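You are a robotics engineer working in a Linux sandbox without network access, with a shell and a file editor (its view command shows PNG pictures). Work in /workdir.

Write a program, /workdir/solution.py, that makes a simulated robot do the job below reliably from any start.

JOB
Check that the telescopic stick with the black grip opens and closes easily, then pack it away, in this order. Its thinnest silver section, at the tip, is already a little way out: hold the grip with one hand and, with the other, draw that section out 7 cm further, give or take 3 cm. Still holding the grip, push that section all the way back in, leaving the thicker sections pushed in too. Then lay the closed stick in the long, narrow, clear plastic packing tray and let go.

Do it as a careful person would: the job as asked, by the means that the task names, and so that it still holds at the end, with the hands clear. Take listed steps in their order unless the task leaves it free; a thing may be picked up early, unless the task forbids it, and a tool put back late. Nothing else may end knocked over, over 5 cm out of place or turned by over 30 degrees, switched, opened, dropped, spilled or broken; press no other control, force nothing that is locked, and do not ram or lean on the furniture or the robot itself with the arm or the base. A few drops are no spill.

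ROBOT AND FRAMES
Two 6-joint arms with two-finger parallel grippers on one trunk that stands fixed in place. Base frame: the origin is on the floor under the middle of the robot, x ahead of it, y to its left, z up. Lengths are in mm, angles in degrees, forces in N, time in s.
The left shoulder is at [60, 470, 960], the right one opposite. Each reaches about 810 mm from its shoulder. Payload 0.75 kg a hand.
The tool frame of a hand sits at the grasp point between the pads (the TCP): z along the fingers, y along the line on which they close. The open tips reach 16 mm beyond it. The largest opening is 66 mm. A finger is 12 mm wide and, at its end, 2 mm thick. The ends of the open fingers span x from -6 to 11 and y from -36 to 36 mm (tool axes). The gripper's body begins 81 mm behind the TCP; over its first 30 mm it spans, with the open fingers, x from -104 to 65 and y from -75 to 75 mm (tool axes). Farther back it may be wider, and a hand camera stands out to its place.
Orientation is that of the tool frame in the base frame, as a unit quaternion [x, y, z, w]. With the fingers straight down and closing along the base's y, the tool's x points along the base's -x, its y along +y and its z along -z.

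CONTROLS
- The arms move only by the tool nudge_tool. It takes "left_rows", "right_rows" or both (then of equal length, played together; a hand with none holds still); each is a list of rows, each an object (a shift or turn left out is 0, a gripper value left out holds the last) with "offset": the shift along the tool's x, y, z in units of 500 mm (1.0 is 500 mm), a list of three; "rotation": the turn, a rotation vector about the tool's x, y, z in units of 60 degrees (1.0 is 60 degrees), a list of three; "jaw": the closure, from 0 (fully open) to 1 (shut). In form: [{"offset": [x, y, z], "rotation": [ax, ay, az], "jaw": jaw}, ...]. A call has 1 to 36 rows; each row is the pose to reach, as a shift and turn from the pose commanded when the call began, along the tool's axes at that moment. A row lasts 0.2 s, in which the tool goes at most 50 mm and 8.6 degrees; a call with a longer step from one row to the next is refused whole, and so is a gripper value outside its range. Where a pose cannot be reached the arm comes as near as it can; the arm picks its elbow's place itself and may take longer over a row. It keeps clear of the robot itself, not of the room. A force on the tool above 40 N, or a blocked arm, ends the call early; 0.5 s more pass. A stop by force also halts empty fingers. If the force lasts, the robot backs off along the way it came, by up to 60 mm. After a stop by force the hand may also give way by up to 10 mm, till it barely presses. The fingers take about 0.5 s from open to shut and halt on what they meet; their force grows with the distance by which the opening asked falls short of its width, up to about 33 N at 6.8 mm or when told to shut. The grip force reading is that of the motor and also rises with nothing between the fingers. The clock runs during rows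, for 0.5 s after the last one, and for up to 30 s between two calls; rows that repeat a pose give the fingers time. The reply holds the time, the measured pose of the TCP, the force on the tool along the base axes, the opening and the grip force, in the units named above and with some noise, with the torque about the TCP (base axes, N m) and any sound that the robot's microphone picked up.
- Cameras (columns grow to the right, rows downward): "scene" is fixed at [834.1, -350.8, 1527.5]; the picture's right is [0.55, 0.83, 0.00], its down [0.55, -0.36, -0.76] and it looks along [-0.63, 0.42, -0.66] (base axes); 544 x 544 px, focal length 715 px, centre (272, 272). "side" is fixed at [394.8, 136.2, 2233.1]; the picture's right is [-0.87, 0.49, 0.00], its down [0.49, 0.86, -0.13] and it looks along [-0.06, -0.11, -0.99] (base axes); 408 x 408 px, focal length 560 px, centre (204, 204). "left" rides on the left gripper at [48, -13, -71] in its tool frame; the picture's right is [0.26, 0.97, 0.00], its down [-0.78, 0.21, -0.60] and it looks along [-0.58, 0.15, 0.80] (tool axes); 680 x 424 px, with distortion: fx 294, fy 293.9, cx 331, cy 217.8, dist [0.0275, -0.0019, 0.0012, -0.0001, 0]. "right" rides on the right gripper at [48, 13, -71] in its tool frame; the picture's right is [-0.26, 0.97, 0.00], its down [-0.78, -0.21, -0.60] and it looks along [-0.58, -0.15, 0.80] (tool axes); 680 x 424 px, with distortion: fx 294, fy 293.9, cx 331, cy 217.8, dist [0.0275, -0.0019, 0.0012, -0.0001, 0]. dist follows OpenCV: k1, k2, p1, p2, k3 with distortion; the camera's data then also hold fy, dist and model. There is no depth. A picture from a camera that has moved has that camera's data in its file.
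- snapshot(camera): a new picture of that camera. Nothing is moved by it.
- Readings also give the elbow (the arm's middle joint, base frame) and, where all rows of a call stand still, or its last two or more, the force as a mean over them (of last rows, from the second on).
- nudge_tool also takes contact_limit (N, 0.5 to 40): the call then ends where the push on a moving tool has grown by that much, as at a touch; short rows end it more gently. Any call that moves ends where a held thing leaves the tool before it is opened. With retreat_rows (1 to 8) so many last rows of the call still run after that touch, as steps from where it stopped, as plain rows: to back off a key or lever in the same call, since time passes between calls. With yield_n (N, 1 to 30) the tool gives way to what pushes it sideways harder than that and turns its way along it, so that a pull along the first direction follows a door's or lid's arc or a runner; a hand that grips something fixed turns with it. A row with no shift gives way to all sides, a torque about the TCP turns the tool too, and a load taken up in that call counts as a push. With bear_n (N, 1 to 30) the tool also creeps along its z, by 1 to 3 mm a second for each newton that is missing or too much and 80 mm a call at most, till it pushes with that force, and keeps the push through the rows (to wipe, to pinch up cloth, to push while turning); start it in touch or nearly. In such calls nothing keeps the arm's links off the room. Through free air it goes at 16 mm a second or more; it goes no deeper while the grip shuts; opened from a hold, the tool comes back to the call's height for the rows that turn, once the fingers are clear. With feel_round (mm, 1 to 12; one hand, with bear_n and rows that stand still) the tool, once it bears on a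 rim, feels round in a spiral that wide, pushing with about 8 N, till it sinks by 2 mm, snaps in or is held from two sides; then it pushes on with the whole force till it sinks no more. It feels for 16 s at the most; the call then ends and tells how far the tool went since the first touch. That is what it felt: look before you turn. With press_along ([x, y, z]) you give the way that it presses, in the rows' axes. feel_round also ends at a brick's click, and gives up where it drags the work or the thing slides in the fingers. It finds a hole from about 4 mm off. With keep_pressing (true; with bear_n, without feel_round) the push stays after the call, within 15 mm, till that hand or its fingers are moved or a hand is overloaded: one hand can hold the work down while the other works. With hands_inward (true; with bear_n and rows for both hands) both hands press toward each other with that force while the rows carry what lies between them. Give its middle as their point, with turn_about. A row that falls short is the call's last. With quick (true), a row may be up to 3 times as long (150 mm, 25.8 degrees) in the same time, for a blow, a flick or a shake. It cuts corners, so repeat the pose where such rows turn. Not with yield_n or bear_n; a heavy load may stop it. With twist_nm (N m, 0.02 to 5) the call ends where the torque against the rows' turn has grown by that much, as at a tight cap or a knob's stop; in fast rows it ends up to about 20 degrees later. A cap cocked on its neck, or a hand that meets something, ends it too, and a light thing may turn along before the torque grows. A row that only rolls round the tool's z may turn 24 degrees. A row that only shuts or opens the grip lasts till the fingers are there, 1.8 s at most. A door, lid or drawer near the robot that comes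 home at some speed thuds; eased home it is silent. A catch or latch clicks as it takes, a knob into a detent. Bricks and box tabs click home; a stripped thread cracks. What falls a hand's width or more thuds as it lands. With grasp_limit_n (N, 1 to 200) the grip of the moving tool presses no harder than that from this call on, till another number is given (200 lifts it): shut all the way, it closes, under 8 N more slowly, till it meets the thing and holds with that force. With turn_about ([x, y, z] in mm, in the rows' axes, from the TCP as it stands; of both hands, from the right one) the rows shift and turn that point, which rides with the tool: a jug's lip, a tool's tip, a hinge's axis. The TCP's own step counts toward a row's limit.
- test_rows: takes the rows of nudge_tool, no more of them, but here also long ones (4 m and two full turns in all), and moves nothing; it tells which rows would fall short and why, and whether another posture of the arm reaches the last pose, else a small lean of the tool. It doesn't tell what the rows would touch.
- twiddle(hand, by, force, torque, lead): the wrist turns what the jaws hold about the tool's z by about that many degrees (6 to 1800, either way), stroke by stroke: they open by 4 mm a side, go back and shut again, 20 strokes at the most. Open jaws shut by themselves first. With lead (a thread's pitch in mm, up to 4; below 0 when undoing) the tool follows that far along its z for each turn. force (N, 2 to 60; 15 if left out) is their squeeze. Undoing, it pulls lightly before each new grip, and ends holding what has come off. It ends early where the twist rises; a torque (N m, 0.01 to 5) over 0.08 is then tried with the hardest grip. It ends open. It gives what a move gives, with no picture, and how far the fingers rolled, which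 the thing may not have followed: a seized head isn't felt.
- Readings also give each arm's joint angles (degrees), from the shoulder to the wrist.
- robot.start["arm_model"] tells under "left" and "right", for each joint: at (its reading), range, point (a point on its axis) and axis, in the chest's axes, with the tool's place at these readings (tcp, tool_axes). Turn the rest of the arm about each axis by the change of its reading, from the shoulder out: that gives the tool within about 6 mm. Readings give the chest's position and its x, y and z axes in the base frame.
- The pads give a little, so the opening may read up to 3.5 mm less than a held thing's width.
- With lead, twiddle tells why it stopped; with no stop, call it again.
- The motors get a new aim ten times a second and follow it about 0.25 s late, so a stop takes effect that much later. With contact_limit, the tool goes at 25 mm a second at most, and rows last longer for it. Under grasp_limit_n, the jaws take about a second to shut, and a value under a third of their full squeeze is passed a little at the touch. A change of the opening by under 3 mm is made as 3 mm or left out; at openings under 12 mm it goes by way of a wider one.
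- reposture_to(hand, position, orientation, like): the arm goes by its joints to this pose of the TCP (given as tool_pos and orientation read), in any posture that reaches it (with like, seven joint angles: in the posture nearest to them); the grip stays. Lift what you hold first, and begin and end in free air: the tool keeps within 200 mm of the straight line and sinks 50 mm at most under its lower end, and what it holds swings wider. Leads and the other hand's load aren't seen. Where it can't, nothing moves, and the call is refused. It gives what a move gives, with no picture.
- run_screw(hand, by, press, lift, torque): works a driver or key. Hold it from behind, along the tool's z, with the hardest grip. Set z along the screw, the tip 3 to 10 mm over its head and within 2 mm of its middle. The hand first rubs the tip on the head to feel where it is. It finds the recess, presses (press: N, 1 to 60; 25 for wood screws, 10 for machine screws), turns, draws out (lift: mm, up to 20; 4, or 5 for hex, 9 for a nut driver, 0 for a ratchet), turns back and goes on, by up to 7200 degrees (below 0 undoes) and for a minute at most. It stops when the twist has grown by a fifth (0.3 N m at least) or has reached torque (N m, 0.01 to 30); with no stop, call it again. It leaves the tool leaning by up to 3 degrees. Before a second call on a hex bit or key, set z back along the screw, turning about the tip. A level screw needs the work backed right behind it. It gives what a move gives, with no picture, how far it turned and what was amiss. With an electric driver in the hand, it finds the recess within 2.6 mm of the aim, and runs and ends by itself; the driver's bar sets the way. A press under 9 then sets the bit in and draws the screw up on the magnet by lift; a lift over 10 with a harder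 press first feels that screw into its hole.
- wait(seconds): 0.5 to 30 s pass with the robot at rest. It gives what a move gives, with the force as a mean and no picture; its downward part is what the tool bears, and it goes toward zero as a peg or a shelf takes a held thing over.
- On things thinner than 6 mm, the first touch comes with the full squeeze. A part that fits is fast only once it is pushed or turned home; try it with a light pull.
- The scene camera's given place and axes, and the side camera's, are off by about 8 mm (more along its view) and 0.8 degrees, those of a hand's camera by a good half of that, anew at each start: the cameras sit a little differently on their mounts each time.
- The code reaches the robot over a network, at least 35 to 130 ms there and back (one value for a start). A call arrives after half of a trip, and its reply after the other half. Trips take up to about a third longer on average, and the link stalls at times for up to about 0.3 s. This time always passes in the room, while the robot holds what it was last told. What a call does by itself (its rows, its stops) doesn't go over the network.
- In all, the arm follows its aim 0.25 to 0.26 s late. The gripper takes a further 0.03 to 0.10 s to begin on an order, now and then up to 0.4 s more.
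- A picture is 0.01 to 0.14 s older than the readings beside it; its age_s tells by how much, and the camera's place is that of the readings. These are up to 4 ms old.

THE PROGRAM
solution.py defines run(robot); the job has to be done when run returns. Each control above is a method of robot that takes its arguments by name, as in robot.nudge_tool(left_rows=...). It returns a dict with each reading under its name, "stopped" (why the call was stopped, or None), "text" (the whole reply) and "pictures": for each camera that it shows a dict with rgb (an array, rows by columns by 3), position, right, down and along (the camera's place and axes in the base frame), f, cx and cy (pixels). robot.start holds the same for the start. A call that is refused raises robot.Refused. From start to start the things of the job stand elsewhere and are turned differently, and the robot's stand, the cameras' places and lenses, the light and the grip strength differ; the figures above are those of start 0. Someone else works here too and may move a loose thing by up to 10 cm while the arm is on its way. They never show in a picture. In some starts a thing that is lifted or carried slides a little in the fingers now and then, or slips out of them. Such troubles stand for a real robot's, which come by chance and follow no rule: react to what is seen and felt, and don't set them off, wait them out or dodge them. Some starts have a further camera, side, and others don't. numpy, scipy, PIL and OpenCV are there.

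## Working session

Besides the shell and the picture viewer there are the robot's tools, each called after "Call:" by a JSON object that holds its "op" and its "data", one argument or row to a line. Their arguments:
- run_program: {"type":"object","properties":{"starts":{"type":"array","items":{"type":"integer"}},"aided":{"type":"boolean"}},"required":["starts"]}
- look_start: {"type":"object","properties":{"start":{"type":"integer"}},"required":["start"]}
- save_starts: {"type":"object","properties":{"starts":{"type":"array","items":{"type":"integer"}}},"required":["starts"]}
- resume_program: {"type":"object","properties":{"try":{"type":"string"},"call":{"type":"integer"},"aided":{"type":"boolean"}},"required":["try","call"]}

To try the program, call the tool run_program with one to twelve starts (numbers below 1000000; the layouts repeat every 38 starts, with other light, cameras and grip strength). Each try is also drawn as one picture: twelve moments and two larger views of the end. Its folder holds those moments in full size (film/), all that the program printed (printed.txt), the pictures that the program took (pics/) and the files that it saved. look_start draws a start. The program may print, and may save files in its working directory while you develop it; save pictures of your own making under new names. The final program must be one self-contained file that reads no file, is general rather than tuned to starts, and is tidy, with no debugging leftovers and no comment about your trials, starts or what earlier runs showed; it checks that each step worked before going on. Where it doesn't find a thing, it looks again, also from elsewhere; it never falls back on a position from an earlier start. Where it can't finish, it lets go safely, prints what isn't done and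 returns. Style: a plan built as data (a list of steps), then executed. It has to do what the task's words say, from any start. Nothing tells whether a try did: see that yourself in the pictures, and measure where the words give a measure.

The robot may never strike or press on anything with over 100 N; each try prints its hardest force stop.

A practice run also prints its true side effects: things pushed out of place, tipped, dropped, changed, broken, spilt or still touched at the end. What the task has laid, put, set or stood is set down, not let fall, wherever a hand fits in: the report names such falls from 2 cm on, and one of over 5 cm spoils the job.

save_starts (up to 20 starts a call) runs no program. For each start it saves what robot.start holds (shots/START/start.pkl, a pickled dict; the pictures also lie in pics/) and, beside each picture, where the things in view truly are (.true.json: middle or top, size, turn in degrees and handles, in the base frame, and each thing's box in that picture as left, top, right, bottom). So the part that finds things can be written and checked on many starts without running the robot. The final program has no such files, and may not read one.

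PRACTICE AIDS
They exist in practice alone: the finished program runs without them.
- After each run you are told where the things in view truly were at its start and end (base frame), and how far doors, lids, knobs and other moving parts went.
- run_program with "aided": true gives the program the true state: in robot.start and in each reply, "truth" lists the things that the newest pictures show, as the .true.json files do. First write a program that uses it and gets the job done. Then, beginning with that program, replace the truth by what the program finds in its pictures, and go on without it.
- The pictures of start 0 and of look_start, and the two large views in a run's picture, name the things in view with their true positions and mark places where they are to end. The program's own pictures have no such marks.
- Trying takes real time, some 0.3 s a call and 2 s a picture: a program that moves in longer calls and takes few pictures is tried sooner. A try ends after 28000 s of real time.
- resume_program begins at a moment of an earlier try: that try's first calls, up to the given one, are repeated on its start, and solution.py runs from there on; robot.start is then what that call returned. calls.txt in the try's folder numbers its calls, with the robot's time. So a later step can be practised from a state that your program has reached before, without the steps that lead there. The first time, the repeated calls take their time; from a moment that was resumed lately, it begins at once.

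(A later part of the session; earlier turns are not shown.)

```bash
cd /workdir && ls -la . src dev && cat src/a_head.py src/b_arms.py
```

```text
.:
total 60
drwxr-xr-x  9 agent agent  4096 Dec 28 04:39 .
drwxr-xr-x 22 root  root   4096 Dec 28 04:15 ..
drwxr-xr-x  2 agent agent  4096 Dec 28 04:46 __pycache__
drwxr-xr-x  2 agent agent  4096 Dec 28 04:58 dev
-rw-r--r--  1 agent agent   869 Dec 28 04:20 dump.py
-rw-r--r--  1 agent agent   780 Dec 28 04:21 dump2.py
drwxr-xr-x  2 agent agent  4096 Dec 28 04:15 pics
drwxr-xr-x 15 agent agent  4096 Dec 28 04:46 runs
drwxr-xr-x 36 agent agent  4096 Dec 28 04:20 shots
-rw-r--r--  1 agent agent 11688 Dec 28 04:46 solution.py
drwxr-xr-x  2 agent agent  4096 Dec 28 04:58 src
drwxr-xr-x  3 agent agent  4096 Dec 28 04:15 start0

dev:
total 104
drwxr-xr-x 2 agent agent 4096 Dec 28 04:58 .
drwxr-xr-x 9 agent agent 4096 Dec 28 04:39 ..
-rwxr-xr-x 1 agent agent  180 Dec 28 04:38 build.sh
-rw-r--r-- 1 agent agent 2703 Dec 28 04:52 calib.py
-rw-r--r-- 1 agent agent  857 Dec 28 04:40 cmds.py
-rw-r--r-- 1 agent agent  786 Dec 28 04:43 crop.py
-rw-r--r-- 1 agent agent 1166 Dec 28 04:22 e1.py
-rw-r--r-- 1 agent agent 1932 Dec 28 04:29 e2.py
-rw-r--r-- 1 agent agent 1038 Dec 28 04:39 e3.py
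-rw-r--r-- 1 agent agent 1691 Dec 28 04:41 e4.py
-rw-r--r-- 1 agent agent  571 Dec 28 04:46 e5.py
-rw-r--r-- 1 agent agent 3215 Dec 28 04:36 kin.py
-rw-r--r-- 1 agent agent 5358 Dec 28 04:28 layouts.pkl
-rw-r--r-- 1 agent agent 2445 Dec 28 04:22 lib0.py
-rw-r--r-- 1 agent agent 2438 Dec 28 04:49 load.py
-rw-r--r-- 1 agent agent  555 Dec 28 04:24 mont.py
-rw-r--r-- 1 agent agent 1674 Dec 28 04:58 plans.py
-rw-r--r-- 1 agent agent 1958 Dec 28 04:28 t1.py
-rw-r--r-- 1 agent agent  865 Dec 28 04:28 t2.py
-rw-r--r-- 1 agent agent 1116 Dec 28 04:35 t3.py
-rw-r--r-- 1 agent agent 1555 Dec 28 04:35 t4.py
-rw-r--r-- 1 agent agent 1045 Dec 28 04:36 t5.py
-rw-r--r-- 1 agent agent 1828 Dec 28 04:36 t6.py
-rw-r--r-- 1 agent agent 1593 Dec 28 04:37 t7.py
-rw-r--r-- 1 agent agent  775 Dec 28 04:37 trace.py

src:
total 60
drwxr-xr-x 2 agent agent  4096 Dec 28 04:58 .
drwxr-xr-x 9 agent agent  4096 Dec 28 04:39 ..
-rw-r--r-- 1 agent agent   872 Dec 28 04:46 a_head.py
-rw-r--r-- 1 agent agent  9191 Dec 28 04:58 b_arms.py
-rw-r--r-- 1 agent agent  6797 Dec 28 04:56 c_sight.py
-rw-r--r-- 1 agent agent 16733 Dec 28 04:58 d_belief.py
-rw-r--r-- 1 agent agent  8087 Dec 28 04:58 e_planner.py
"""Try the telescopic stick (draw its tip out, push it home) and lay it in the clear tray."""
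from dataclasses import dataclass, field, replace

import cv2
import numpy as np
from scipy.spatial.transform import Rotation

X, Y, Z = np.eye(3)


class Trouble(Exception):
    """A step did not work out; `resume` names the step from which to go on, if there is one."""

    def __init__(self, why, resume=None):
        super().__init__(why)
        self.resume = resume


def unit(v):
    return v / np.linalg.norm(v, axis=-1, keepdims=True)


def level(v):
    return unit(v * [1, 1, 0])


def turn(vector_deg):
    return cv2.Rodrigues(np.radians(vector_deg))[0]


def turn_of(matrix):
    return Rotation.from_matrix(matrix).as_rotvec(degrees=True)


def heading(yaw_deg):
    return turn(Z * yaw_deg) @ X


def yaw_of(v):
    return np.degrees(np.arctan2(v[1], v[0]))


# ---------------------------------------------------------------- arms

UPPER_ARM, ELBOW_OFFSET, FOREARM, WRIST_TO_TCP = 300.0, 59.55, 300.0, 200.0
JOINT_LOW = np.array([-170, -95, 24, -170, 14, -168])
JOINT_HIGH = np.array([170, 66, 172, 170, 116, 168])
HAND_TO_TOOL = np.array([[0.0, 0, 1], [0, 1, 0], [-1, 0, 0]])
FULL_OPENING = 66.0
FINGERTIP = 16.0


@dataclass
class Pose:
    p: np.ndarray
    R: np.ndarray

    def __matmul__(self, other):
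        return Pose(self.p + self.R @ other.p, self.R @ other.R)

    def inverse(self):
        return Pose(-self.R.T @ self.p, self.R.T)

    def carry(self, points):
        return self.p + points @ self.R.T

    def shifted(self, by):
        return Pose(self.p + by, self.R)

    def gap(self, other):
        """Distance (mm) and angle (degrees) to another pose."""
        return np.linalg.norm(other.p - self.p), np.linalg.norm(turn_of(self.R.T @ other.R))

    def towards(self, other, share):
        return Pose(self.p + share * (other.p - self.p), self.R @ turn(share * turn_of(self.R.T @ other.R)))


def straddling(yaw, pitch):
    """Tool axes for fingers that close across a level line, with the camera looking and the fingers leaning along it."""
    return turn(Z * yaw) @ turn(-Y * pitch) @ np.diag([-1.0, 1, -1])


def as_row(origin, pose):
    move = origin.inverse() @ pose
    return {"offset": (move.p / 500).tolist(), "rotation": (turn_of(move.R) / 60).tolist()}


class Arm:
    """Kinematics of one arm, and what is known of its command and of the play in its joints."""

    def __init__(self, name, readings):
        self.name = name
        self.sign = -1 if name == "left" else 1
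        self.shoulder = np.array(readings["arm_model"][name]["point"][1]) + [0, 0, readings["chest position"][2]]
        self.play = np.zeros(6)
        self.read(readings)
        self.restart()

    def read(self, readings):
        self.pose = Pose(np.array(readings[self.name + "_tool_pos"], float),
                         Rotation.from_quat(readings[self.name + "_orientation"]).as_matrix())
        self.width = readings[self.name + "_gripper_width"]
        self.joints = self.solve(self.pose)

    def restart(self):
        """The command lies where the arm is, as at the start and after a stop."""
        self.goal, self.lead = self.joints.copy(), np.zeros(6)

    def links(self, q):
        """Top corner of the upper arm, and the tool's pose."""
        waist = turn(Z * self.sign * q[0])
        upper, fore = waist @ turn(Y * q[1]), waist @ turn(Y * (q[1] + q[2] - 90))
        corner = self.shoulder + upper[:, 2] * UPPER_ARM
        wrist = corner + upper[:, 0] * ELBOW_OFFSET + fore[:, 0] * FOREARM
        hand = fore @ turn(X * self.sign * q[3]) @ turn(Y * q[4]) @ turn(X * self.sign * q[5])
        return corner, Pose(wrist + hand[:, 0] * WRIST_TO_TCP, hand @ HAND_TO_TOOL)

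    def tool(self, q):
        return self.links(q)[1]

    def solve(self, pose):
        """Joint angles for a pose; the arm is straight where the pose is too far."""
        wrist = pose.p - pose.R[:, 2] * WRIST_TO_TCP - self.shoulder
        span, upper = np.linalg.norm(wrist), np.hypot(UPPER_ARM, ELBOW_OFFSET)
        rise = np.degrees(np.arcsin(wrist[2] / span))
        at_shoulder, at_wrist = (np.degrees(np.arccos(min(1.0, (a * a + span * span - b * b) / (2 * a * span))))
                                 for a, b in ((upper, FOREARM), (FOREARM, upper)))
        lean = 90 - np.degrees(np.arctan2(ELBOW_OFFSET, UPPER_ARM)) - rise - at_shoulder
        bend = 90 - lean - rise + at_wrist
        fore = turn(Z * yaw_of(wrist)) @ turn(Y * (lean + bend - 90))
        roll, pitch, spin = Rotation.from_matrix(fore.T @ pose.R @ HAND_TO_TOOL.T).as_euler("XYX", degrees=True)
        return np.array([self.sign * yaw_of(wrist), lean, bend, self.sign * roll, pitch, self.sign * spin])

    def line(self, pose, start, step):
        """Joint angles along the straight way from the joint angles `start` to a pose."""
        here = self.tool(start)
        distance, angle = here.gap(pose)
        count = int(np.ceil(max(distance / step, angle / min(5.5, step / 4), 1)))
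        return [self.solve(here.towards(pose, k / count)) for k in range(1, count + 1)]

    def swing(self, q, start):
        """Joint angles along an even turn of all joints from `start` to q."""
        fine = [self.tool(start + (q - start) * share) for share in np.linspace(0, 1, 21)]
        distance, angle = 20 * np.max([a.gap(b) for a, b in zip(fine, fine[1:])], axis=0)
        count = int(np.ceil(max(distance / 28, angle / 5.5, 1)))
        return [start + (q - start) * k / count for k in range(1, count + 1)]

    def rows(self, path, start):
        """Rows that carry the joints from `start` along a path, leading each joint by its play."""
        origin = previous = self.tool(start + self.lead)
        rows = []
        for before, q in zip([start] + path, path):
            self.lead = np.where(np.abs(q - before) > 0.04, np.sign(q - before) * self.play / 2, self.lead)
            self.goal, pose = q, self.tool(q + self.lead)
            distance, angle = previous.gap(pose)
            parts = int(np.ceil(max(distance / 48, angle / 8.2, 1)))
            for part in range(1, parts + 1):
                rows.append(as_row(origin, previous.towards(pose, part / parts)))
            previous = pose
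        return rows


class Body:
    """Moves the two arms."""

    def __init__(self, robot):
        self.robot = robot
        self.left, self.right = Arm("left", robot.start), Arm("right", robot.start)
        self.arms = (self.left, self.right)

    def other(self, arm):
        return self.right if arm is self.left else self.left

    def send(self, rows, **options):
        """One call of nudge_tool; tells why it ended early, if it did."""
        count = max(len(r) for r in rows.values())
        padded = {arm.name + "_rows": r + r[-1:] * (count - len(r)) for arm, r in rows.items()}
        reply = self.robot.nudge_tool(**padded, **options)
        for arm in self.arms:
            arm.read(reply)
        stopped = reply["stopped"] or ("out of reach" if "out of reach" in reply["text"] else None)
        if stopped:
            for arm in rows:
                arm.restart()
        return stopped

    def follow(self, paths, starts, **options):
        """Run joint paths, in as many calls as they need."""
        for first in range(0, max(len(path) for path in paths.values()), 28):
            rows = {arm: arm.rows(path[first:first + 28], path[first - 1] if first else starts[arm])
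                    for arm, path in paths.items() if path[first:]}
            stopped = self.send(rows, **options)
            if stopped:
                return stopped
        return None

    def glide(self, targets, step=28.0, in_touch=False, **options):
        """Move hands along straight lines. A hand in touch goes on from its last goal, and so keeps its push."""
        starts = {arm: arm.goal if in_touch else arm.joints for arm in targets}
        paths = {arm: arm.line(pose, starts[arm], step) for arm, pose in targets.items()}
        for arm, path in paths.items():
            if np.any(path[-1] < JOINT_LOW - 4) or np.any(path[-1] > JOINT_HIGH + 3):
                raise Trouble(f"the {arm.name} hand cannot reach {np.round(targets[arm].p)}")
        return self.follow(paths, starts, **options)

    def swing(self, arm, postures):
        """Turn the joints evenly through a list of postures."""
        path = [arm.joints]
        for q in postures:
            path += arm.swing(np.array(q, float), path[-1])
        return self.follow({arm: path[1:]}, {arm: path[0]})

    def settle(self, arm, pose, within=1.5, step=28.0):
        """Go to a pose through free air, and correct until the readings are there."""
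        stopped = self.glide({arm: pose}, step)
        for _ in range(4):
            distance, angle = arm.pose.gap(pose)
            if stopped or (distance < within and angle < 0.45 * within):
                break
            stopped = self.glide({arm: pose}, step)
        return stopped

    def relax(self, arm):
        """Bring the command back to where the arm stands, so that its motors no longer lean on the joints' friction."""
        here, arm.lead = arm.tool(arm.joints + arm.lead), np.zeros(6)
        return self.send({arm: [as_row(here, arm.pose)]})

    def jaws(self, arm, opening, **options):
        row = {"offset": [0, 0, 0], "rotation": [0, 0, 0], "jaw": float(np.clip(1 - opening / FULL_OPENING, 0, 1))}
        return self.send({arm: [row, row]}, **options)

    def measure_play(self):
        """Rock all joints to and fro: what a joint falls short on the way back is its play."""
        rock = np.array([1.5, 4.0, -4.0, 2.0, 2.0, 2.0])
        for way in (1, -1):
            starts = {arm: arm.joints for arm in self.arms}
            if self.follow({arm: arm.swing(q + way * rock, q) for arm, q in starts.items()}, starts):
                return
        for arm in self.arms:
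            arm.play = np.clip(np.abs(rock) - np.abs(arm.joints - starts[arm]), 0.1, [0.6, 3.0, 1.3, 0.6, 0.6, 0.6])
            arm.lead = -np.sign(rock) * arm.play / 2
```

```bash
cd /workdir && cat src/c_sight.py src/d_belief.py
```

```text
# ---------------------------------------------------------------- pictures and shapes

TABLE_TOP = 930.0
DARK_EDGE, PALE_LINE, PALE_PATCH = range(3)
PROBE = np.dtype([("part", "U12"), ("kind", int), ("slides", bool), ("point", float, 3), ("outward", float, 3),
                  ("tangent", float, 3), ("inner", float), ("outer", float), ("half", float)])

# The stick, in mm from the middle of its thickest section toward the tip: (from, to, radius there, radius here).
GRIP = (-134.2, 13.4, 10.15, 10.15)
COLLARS = (132.6, 152.4, 8.85, 5.2)
CAP = (157.0, 167.8, 7.0, 7.0)
TUBE_RADIUS, TIP_RADIUS = 8.2, 4.3
STICK_REAR, STICK_FRONT = -142.0, 174.0

# The tray, in mm from the middle of its foot.
TRAY_HALF_LENGTH, TRAY_HALF_WIDTH, TRAY_HEIGHT = 163.7, 17.2, 14.6
TRAY_RIBS, RIB_HEIGHT = (-110.0, -20.0, 70.0, 135.0), 2.7

# A finger's outline in tool axes, y counted from its pad: front edge, the two corners of its end, back edge.
FINGER = np.array([[12.5, 17.5, -20.0], [5.7, 0.3, 16.0], [-4.5, 0.1, 16.0], [-20.0, 4.3, -30.0]])


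class View:
    """One picture, as maps of how dark and how colourless each pixel is compared with the wooden top."""

    def __init__(self, name, picture):
        self.name = name
        axes = np.column_stack([picture["right"], picture["down"], picture["along"]])
        self.given = Pose(np.array(picture["position"], float), Rotation.from_matrix(axes).as_matrix())
        self.focal = np.array([picture["f"], picture.get("fy") or picture["f"]])
        self.centre = np.array([picture["cx"], picture["cy"]])
        self.bulge = picture["dist"][:2] if picture.get("dist") is not None else (0.0, 0.0)
        rgb = cv2.GaussianBlur(np.asarray(picture["rgb"], np.float32), (0, 0), 0.7)
        red, blue = rgb[..., 0], rgb[..., 2]
        warmth, chroma = 2 * red - blue, (red - blue) / (red + blue + 10)
        wood = (chroma > 0.1) & (red > 0.6 * np.percentile(red, 97))
        wood_warmth, wood_chroma = (np.median(m[wood]) if wood.any() else d for m, d in ((warmth, 280), (chroma, 0.25)))
        self.dark = np.clip((1 - np.sqrt(np.clip(warmth / wood_warmth, 0, 1))) / 0.7, 0, 1).astype(np.float32)
        self.pale = (np.clip(1 - chroma / wood_chroma, -0.2, 1) * np.clip((0.62 - self.dark) / 0.15, 0, 1)).astype(np.float32)

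    def pixels(self, points):
        """Where points, given in the camera's axes, show in the picture."""
        flat = np.clip(points[..., :2] / np.maximum(points[..., 2:], 2.0), -4, 4)
        r2 = np.minimum((flat ** 2).sum(-1, keepdims=True), 3.0)
        return self.centre + self.focal * flat * (1 + self.bulge[0] * r2 + self.bulge[1] * r2 * r2)


def sample(image, pixels, beyond=0.0):
    grid = pixels.reshape(-1, pixels.shape[-2], 2).astype(np.float32)
    return cv2.remap(image, grid, None, cv2.INTER_LINEAR, borderValue=beyond).reshape(pixels.shape[:-1])


def probes(part, kind, points, outward, tangent, inner, outer, half=0.0):
    """Points on an outline, each with the distances at which the thing and its surroundings are expected."""
    made = np.zeros(len(points), PROBE)
    for name, value in zip(PROBE.names, (part, kind, part == "cap", points, outward, tangent, inner, outer, half)):
        made[name] = value
    return made


def stick_outline(eye, out):
    """Probes of the stick as seen from `eye` (in its own axes), with its tip section `out` mm out."""
    near = unit(eye * [0, 1, 1])
    across = np.cross(X, near)

    def radial(angles):
        return np.outer(np.cos(angles), near) + np.outer(np.sin(angles), across)

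    def sides(part, shape, count, shift):
        start, end, r0, r1 = shape
        slope = (r1 - r0) / (end - start)
        graze = np.arccos(np.clip((r0 + slope * (eye[0] - shift - start)) / (eye @ near), -0.8, 0.8))
        along = (np.arange(count) + 0.5) / count * (end - start)
        return [probes(part, DARK_EDGE, np.outer(start + along, X) + np.outer(r0 + slope * along, way), way,
                       unit(X + slope * way), r1 / 2, 5.0) for way in radial([graze, -graze])]

    def end(part, at, facing, radius, neck, shift):
        angles = np.radians([-45, -22, 0, 22, 45])
        if (eye[0] - shift - at) * facing < 0 or neck:
            radius = radius if (eye[0] - shift - at) * facing < 0 else neck
            return probes(part, DARK_EDGE, at * X + radius * radial(angles), facing * X, radial(angles + np.pi / 2), 4.0, 6.0)
        ways = -radial(np.radians([-65, -50, 50, 65]))
        return probes(part, DARK_EDGE, at * X + radius * ways, ways, np.cross(X, ways), 3.0, 5.0)

    tube = np.outer(np.linspace(GRIP[1] + 10, COLLARS[0] - 10, 7), X) + 0.7 * TUBE_RADIUS * near
    return np.concatenate([
        *sides("grip", GRIP, 14, 0), *sides("collars", COLLARS, 3, 0), *sides("cap", CAP, 3, out),
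        end("butt", GRIP[0], -1, GRIP[2] - 1, 0, 0), end("grip end", GRIP[1], 1, GRIP[3] - 0.5, TUBE_RADIUS, 0),
        end("collars", COLLARS[0], -1, COLLARS[2], TUBE_RADIUS, 0), end("cap", CAP[1], 1, CAP[3], 0, out),
        *([end("collars", COLLARS[1], 1, COLLARS[3], TIP_RADIUS, 0)] if out > 12 else []),
        *(probes("tube", PALE_PATCH, tube, way * across, X, 0.0, TUBE_RADIUS + 6) for way in (1, -1))])


def tray_outline(eye, out):
    made = []
    for way in (1, -1):
        side = np.outer(np.linspace(-0.95, 0.95, 20) * TRAY_HALF_LENGTH, X) + [0, way * TRAY_HALF_WIDTH, TRAY_HEIGHT]
        end = np.outer(np.linspace(-11, 11, 6), Y) + [way * TRAY_HALF_LENGTH, 0, TRAY_HEIGHT]
        ribs = np.array([[x, y * way, RIB_HEIGHT] for x in TRAY_RIBS for y in (-8, -2, 5)])
        made += [probes("rim", PALE_LINE, side, way * Y, X, 5.0, 7.0, 1.0),
                 probes("ends", PALE_LINE, end, way * X, Y, 5.0, 9.0, 1.0),
                 probes("ribs", PALE_LINE, ribs, way * X, Y, 0.0, 10.0, 3.0)]
    return np.concatenate(made)


def finger_corners(opening, way):
    return (FINGER + Y * opening / 2) * [1, way, 1]


def finger_hull(opening, way):
    root = np.array([[24.0, 3, -42], [22, 34, -42], [-34, 8, -70], [-34, 34, -70]])
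    return np.vstack([finger_corners(opening, way), (root + Y * opening / 2) * [1, way, 1]])


def finger_outline(opening):
    made = []
    for way in (1, -1):
        front, first, second, back = finger_corners(opening, way)
        for part, start, end, shares, outward in (("front", first, front, np.linspace(0.08, 0.6, 7), X + Z / 3),
                                                  ("end", first, second, np.linspace(0.25, 0.75, 4), -way * Y + Z),
                                                  ("back", second, back, np.linspace(0.08, 0.6, 7), -way * Y)):
            made.append(probes(f"{part} {way}", DARK_EDGE, start + np.outer(shares, end - start), unit(outward),
                               unit(end - start), 3.0, 4.0))
    return np.concatenate(made)


# ---------------------------------------------------------------- fitting shapes to pictures

CROSSWISE = ("butt", "grip end", "collars", "cap", "ends", "ribs")


@dataclass(eq=False)
class Thing:
    """Something with a known outline. Its anchor is a pose on the table, or in the hand of its holder."""
    name: str
    outline: callable
    height: float = 0.0
    anchor: Pose = None
    holder: Arm = None


@dataclass
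class Match:
    """How well an outline lies on a picture: for each part, the probes in sight and those that met an edge."""
    state: np.ndarray
    spread: np.ndarray
    surprise: float
    contrast: float
    parts: dict

    def found(self, *parts):
        return sum(met for part, (met, _) in self.parts.items() if part in parts or not parts)

    def in_sight(self, *parts):
        return sum(seen for part, (_, seen) in self.parts.items() if part in parts or not parts)

    def share(self, *parts):
        return self.found(*parts) / max(1, self.in_sight(*parts))

    @property
    def merit(self):
        return self.found() * (self.contrast - 0.01 * self.surprise ** 2)

    @property
    def good(self):
        return (self.found() >= 10 and self.share() > 0.65 and self.contrast > 0.2 and self.surprise < 5.5
                and (self.in_sight(*CROSSWISE) < 8 or self.share(*CROSSWISE) > 0.5))

    @property
    def missing(self):
        """The thing should have been in plain sight."""
        return not self.good and self.in_sight() >= 24


class Tracing:
    """An outline laid on a picture: where its probes fall, and how they move with each of seven unknowns."""

    def __init__(self, view, maps, outline, model, at):
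        self.maps, self.at = maps, at
        pose, out = model(at)
        self.probes = p = outline(pose.inverse().p, out)
        points = p["point"] + np.array([0 * p["outward"], -p["inner"][:, None] * p["outward"],
                                        p["outer"][:, None] * p["outward"], 0.5 * p["tangent"]])

        def pixels(unknowns):
            pose, out = model(unknowns)
            return view.pixels(pose.carry(points + np.outer(p["slides"] * out, X)))

        self.pixels = pixels(at)
        self.slopes = np.stack([(pixels(at + 0.01 * e) - self.pixels) / 0.01 for e in np.eye(len(at))], -1)
        edge, _, outside, ahead = self.pixels
        normal = unit((ahead - edge) @ [[0, 1], [-1, 0]] + 1e-9)
        reach = (normal * (outside - edge)).sum(1)
        self.normal, self.scale = normal * np.sign(reach)[:, None], np.abs(reach) / p["outer"] + 1e-3
        self.across = np.einsum("ni,nik->nk", self.normal, self.slopes[0])
        self.is_dark = p["kind"] == DARK_EDGE
        self.in_frame = np.isfinite(sample(maps[0], edge, np.nan))

    def read(self, pixels):
        """The map that each probe goes by, at pixels shaped (..., probe, 2); NaN where something is in the way."""
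        return np.where(self.is_dark, *(sample(m, pixels, np.nan) for m in self.maps))

    def contrast(self, guesses):
        """Inside less outside, for each guess of the unknowns and each probe."""
        edge, inside, outside = self.pixels[:3, None] + np.moveaxis(self.slopes[:3] @ (guesses - self.at).T, -1, 1)
        close = np.where(self.probes["kind"] == PALE_PATCH, 1.0, np.clip(0.4 / self.scale, 0.35, 1))[:, None]
        return sum(np.nan_to_num(self.read(edge + share * (inside - edge)) - self.read(edge + share * (outside - edge)))
                   for share in (1.0, close)) / 2

    def edges(self, reach):
        """For each probe: the offset in pixels of the best edge within reach (or NaN), and whether it is in sight."""
        offsets = np.arange(-reach - 0.5, reach + 0.6, 0.5)
        flank = np.where(self.is_dark, 1.0, 1.5 * self.probes["half"] * self.scale + 1.6)

        def along(shift):
            return self.read(self.pixels[0] + (offsets[:, None] + shift * flank)[..., None] * self.normal)

        before, after = along(-1), along(1)
        answer = np.where(self.is_dark, before - after, (along(-0.3) + along(0.3) - before - after) / 2)
        low, mid, high = answer[:-2], answer[1:-1], answer[2:]
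        peak = (mid >= low) & (mid > high) & (mid > np.where(self.is_dark, 0.1, 0.04))
        best = np.where(peak, mid * np.exp(-0.7 * (offsets[1:-1, None] / reach) ** 2), 0).argmax(0)
        low, mid, high, peak = (a[best, np.arange(len(best))] for a in (low, mid, high, peak))
        offset = offsets[1:-1][best] + 0.25 * (low - high) / np.minimum(low - 2 * mid + high, -1e-6)
        behind = np.maximum(*(sample(self.maps[0], self.pixels[k], np.nan) * use for k, use in ((2, 1), (0, ~self.is_dark))))
        in_sight = np.isfinite(answer[len(answer) // 2]) & (behind < 0.6) & (self.probes["kind"] != PALE_PATCH)
        return np.where(peak & in_sight, offset, np.nan), in_sight


def fit_outline(view, maps, outline, model, count):
    """Find the unknowns (each of unit spread) that lay an outline on a picture: by chance first, then by its edges."""
    dice = np.random.default_rng(0)
    kept = np.zeros((1, count))
    for stride, guesses in ((300, 2500), (5, 1000), (3, 700), (2, 500), (1.2, 400), (0.7, 400)):
        tracing = Tracing(view, maps, outline, model, kept[0])
        moves = (tracing.across / np.maximum(tracing.scale, 0.5)[:, None])[tracing.in_frame]
        stiffness = np.eye(count) * (0.7 if stride > 10 else 2) + moves.T @ moves / (max(len(moves), 1) * (stride / 2) ** 2)
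        steps = dice.standard_normal((guesses, count)) @ np.linalg.inv(np.linalg.cholesky(stiffness))
        tried = np.vstack([kept, kept[dice.integers(len(kept), size=guesses)] + steps])
        score = tracing.contrast(tried).mean(1) - 0.004 * (tried ** 2).sum(1)
        kept = tried[np.argsort(-score)[:25]]
    unknowns = kept[0]
    for reach in (7, 5, 3, 2.5, 2.5):
        tracing = Tracing(view, maps, outline, model, unknowns)
        offset, in_sight = tracing.edges(reach)
        met = np.isfinite(offset)
        slopes, offset, step = tracing.across[met], offset[met], np.zeros(count)
        for _ in range(4):
            weight = 1 / (1 + ((offset - slopes @ step) / (reach / 3)) ** 2) / 1.2 ** 2
            stiffness = np.eye(count) + slopes.T @ (weight[:, None] * slopes)
            step = np.linalg.solve(stiffness, slopes.T @ (weight * offset) - unknowns)
        unknowns = unknowns + step
    met[met] = np.abs(offset - slopes @ step) < np.maximum(1.3, 0.6 * tracing.scale[met])
    names = tracing.probes["part"]
    parts = {str(part): (int(met[names == part].sum()), int(in_sight[names == part].sum())) for part in np.unique(names)}
    contrast = tracing.contrast(unknowns[None])[0, in_sight].sum() / max(1, in_sight.sum())
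    return unknowns, np.linalg.inv(stiffness), contrast, parts


def from_above(view, eye, xs, ys, height):
    """The pixels at which a level grid shows."""
    grid = np.stack([*np.meshgrid(xs, ys), np.full((len(ys), len(xs)), height)], -1)
    return view.pixels(eye.inverse().carry(grid))


def table_edge(view, eye, beside):
    """The x at which the wooden top ends, going from a point on it toward the robot."""
    xs = np.arange(beside[0], beside[0] - 300, -4.0)
    dark = sample(view.dark, from_above(view, eye, xs, beside[1] + np.arange(-300, 200, 4.0), TABLE_TOP), np.nan)
    wooden = (dark < 0.3).sum(0) / np.maximum(np.isfinite(dark).sum(0), 1)
    return xs[np.argmax(np.r_[wooden[5:] < 0.12, True]) + 4]


def search_table(view, thing, eye, out, count=3):
    """The likeliest poses of a thing lying on the table, from a picture redrawn as if seen from above."""
    cell, half = 3.0, 76
    xs, ys = np.arange(150, 900, cell), np.arange(-520, 560, cell)
    pixels = from_above(view, eye, xs, ys, TABLE_TOP + 10)
    maps = [cv2.GaussianBlur(sample(m, pixels), (0, 0), 0.8) for m in (view.dark, view.pale)]
    p = thing.outline(1000 * Z, out)
    points = p["point"] + np.outer(p["slides"] * out, X)
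    best, best_yaw = np.full(pixels.shape[:2], -1.0), np.zeros(pixels.shape[:2])
    for yaw in np.arange(0, 360, 3.0):
        stencils = np.zeros((2, 2 * half + 1, 2 * half + 1), np.float32)
        for way, distance in ((1, -p["inner"]), (-1, p["outer"] + 2)):
            spots = np.round((points + distance[:, None] * p["outward"]) @ turn(Z * yaw).T / cell).astype(int) + half
            np.add.at(stencils, ((p["kind"] != DARK_EDGE).astype(int), spots[:, 1], spots[:, 0]), way / len(p))
        score = sum(cv2.filter2D(m, -1, s, borderType=cv2.BORDER_CONSTANT) for m, s in zip(maps, stencils) if s.any())
        best_yaw, best = np.where(score > best, yaw, best_yaw), np.maximum(score, best)
    poses = []
    for _ in range(count):
        row, column = np.unravel_index(best.argmax(), best.shape)
        poses.append(Pose(np.array([xs[column], ys[row], TABLE_TOP + thing.height]), turn(Z * best_yaw[row, column])))
        best[np.hypot(xs - xs[column], ys[:, None] - ys[row]) < 45] = -1
    return poses


# ---------------------------------------------------------------- what is known of the scene

class Belief:
    """A Kalman filter over the two things, the cameras' true places and the errors of the arms' readings.

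    A thing has six numbers beside its anchor: along, across, up, yaw, dip, and how far its tip section is out.
    """
    FIXED_CAMERA, HAND_CAMERA = (8, 8, 16, 0.6, 0.6, 0.6), (4.5, 4.5, 9, 0.45, 0.45, 0.45)
    ARM = (1.0, 1.2, 1.5, 2.0, 2.0, 4.0, 3.0, 3.0, 3.0)

    def __init__(self, body, readings):
        self.arms = {arm.name: arm for arm in body.arms}
        spreads = {"stick": np.zeros(6), "tray": np.zeros(6), "scene": self.FIXED_CAMERA, "side": self.FIXED_CAMERA,
                   "left": self.ARM, "right": self.ARM, "left eye": self.HAND_CAMERA, "right eye": self.HAND_CAMERA}
        ends = np.cumsum([len(s) for s in spreads.values()])
        self.part = {name: slice(end - len(s), end) for (name, s), end in zip(spreads.items(), ends)}
        self.state, self.spread = np.zeros(ends[-1]), np.diag(np.concatenate(list(spreads.values())) ** 2)
        self.stick, self.tray = Thing("stick", stick_outline, GRIP[2]), Thing("tray", tray_outline)
        self.state[self.part["stick"]][5] = 30.0
        self.mounts = {name: arm.pose.inverse() @ View(name, readings["pictures"][name]).given
                       for name, arm in self.arms.items()}
        self.calibrated = set()
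        self.last_joints = {name: arm.joints for name, arm in self.arms.items()}

    def hand(self, arm, state=None):
        """Where a hand truly is."""
        error = (self.state if state is None else state)[self.part[arm.name]]
        return arm.tool(arm.joints + error[:6]).shifted(error[6:])

    def joints_for(self, arm, pose):
        """What an arm's joints will read when its hand truly is at a pose."""
        error = self.state[self.part[arm.name]]
        return arm.solve(pose.shifted(-error[6:])) - error[:6]

    def reading_for(self, arm, pose):
        return arm.tool(self.joints_for(arm, pose))

    def eye(self, view, state=None):
        state = self.state if state is None else state
        arm = self.arms.get(view.name)
        error = state[self.part[view.name + " eye" if arm else view.name]]
        given = self.hand(arm, state) @ self.mounts[view.name] if arm else view.given
        return given @ Pose(error[:3], turn(error[3:]))

    def place(self, thing, state=None):
        state = self.state if state is None else state
        anchor = self.hand(thing.holder, state) @ thing.anchor if thing.holder else thing.anchor
        if thing.name not in self.part:
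            return anchor
        along, across, up, yaw, dip, _ = state[self.part[thing.name]]
        axes = turn(Z * yaw) @ turn(Y * dip)
        return anchor @ Pose(np.array([0, across, up]) + along * axes[:, 0], axes)

    def out(self, state=None):
        return (self.state if state is None else state)[self.part["stick"]][5]

    def put(self, thing, anchor, values, spreads, holder=None):
        """Start afresh with a thing."""
        part = self.part[thing.name]
        thing.anchor, thing.holder = anchor, holder
        self.state[part], self.spread[part], self.spread[:, part] = values, 0, 0
        self.loosen(thing.name, spreads)

    def loosen(self, name, spreads):
        self.spread[self.part[name], self.part[name]] += np.diag(np.square(spreads, dtype=float))

    def allow_for_travel(self):
        """The arms' errors change as they move."""
        for name, arm in self.arms.items():
            travel = np.linalg.norm(arm.joints - self.last_joints[name])
            self.loosen(name, np.array(self.ARM) * min(0.08 + 0.04 * np.sqrt(travel), 0.5))
            self.last_joints[name] = arm.joints

    def maps(self, view, thing):
        """The picture's maps, with NaN where fingers or the stick are in front of the thing."""
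        from_world, hulls = self.eye(view).inverse(), []
        if thing.name in self.part:
            for arm in self.arms.values():
                hulls += [self.hand(arm).carry(finger_hull(arm.width, way)) for way in (1, -1)]
        if thing is self.tray and self.stick.anchor is not None:
            ring = np.array([11 * turn(X * angle) @ Y for angle in range(0, 360, 45)])
            stations = np.linspace(STICK_REAR, STICK_FRONT + self.out(), 9)
            hulls += [self.place(self.stick).carry(np.vstack([ring + a * X, ring + b * X])) for a, b in zip(stations, stations[1:])]
        mask = np.zeros(view.dark.shape, np.uint8)
        for hull in map(from_world.carry, hulls):
            if np.sum(hull[:, 2] > 5) >= 3:
                cv2.fillConvexPoly(mask, cv2.convexHull(view.pixels(hull[hull[:, 2] > 5]).astype(np.int32)), 1)
        mask = cv2.dilate(mask, np.ones((5, 5), np.uint8)) > 0
        return [np.where(mask, np.float32("nan"), m) for m in (view.dark, view.pale)]

    def match(self, view, thing):
        """Fit a thing to a picture, within what the belief allows."""
        def seen(state):
            return self.eye(view, state).inverse() @ self.place(thing, state), self.out(state) * (thing is self.stick)

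        def as_numbers(pose, out):
            return np.r_[pose.p, 2 * turn_of(pose.R @ expected.R.T), out]

        expected, out = seen(self.state)
        slopes = np.array([as_numbers(*seen(self.state + 0.01 * e)) - as_numbers(expected, out)
                           for e in np.eye(len(self.state))]).T / 0.01
        variances, axes = np.linalg.eigh(slopes @ self.spread @ slopes.T)
        basis = self.spread @ slopes.T @ axes[:, variances > 1e-4] / np.sqrt(variances[variances > 1e-4])
        unknowns, left_over, contrast, parts = fit_outline(view, self.maps(view, thing), thing.outline,
                                                           lambda u: seen(self.state + basis @ u), basis.shape[1])
        return Match(self.state + basis @ unknowns, self.spread - basis @ (np.eye(len(unknowns)) - left_over) @ basis.T,
                     np.linalg.norm(unknowns), contrast, parts)

    def observe(self, view, thing):
        match = self.match(view, thing)
        if match.good:
            self.state, self.spread = match.state.copy(), match.spread.copy()
        return match

    def observe_fingers(self, view):
        """The open fingers, seen against the wood in their hand's own picture, tell how its camera sits."""
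        arm = self.arms[view.name]
        if view.name not in self.calibrated and arm.width > 45:
            match = self.match(view, Thing("fingers", lambda eye, out: finger_outline(arm.width), 0, Pose(0 * Z, np.eye(3)), arm))
            if match.good and match.found() >= 30 and min(met for met, _ in match.parts.values()) >= 2:
                self.state, self.spread = match.state, match.spread
                self.calibrated.add(view.name)

    def search(self, view, thing):
        """Look for a thing anywhere on the table. The belief changes only if it is found."""
        before = self.state.copy(), self.spread.copy(), thing.anchor, thing.holder
        out = self.out() if thing is self.stick else 0.0
        tried = []
        for pose in search_table(view, thing, self.eye(view), out):
            for half_turn in (0, 180):
                self.put(thing, Pose(pose.p, pose.R @ turn(Z * half_turn)), [0, 0, 0, 0, 0, out],
                         [8, 5, 0.3, 3, 0.1, 15 * (thing is self.stick)])
                tried.append((self.match(view, thing), thing.anchor))
        match, anchor = max(tried, key=lambda t: t[0].good * t[0].merit)
        found = match.good and match.found() >= 28 and match.share() > 0.75 and match.found(*CROSSWISE) >= 10
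        self.state, self.spread, thing.anchor, thing.holder = (match.state, match.spread, anchor, None) if found else before
        return found
```

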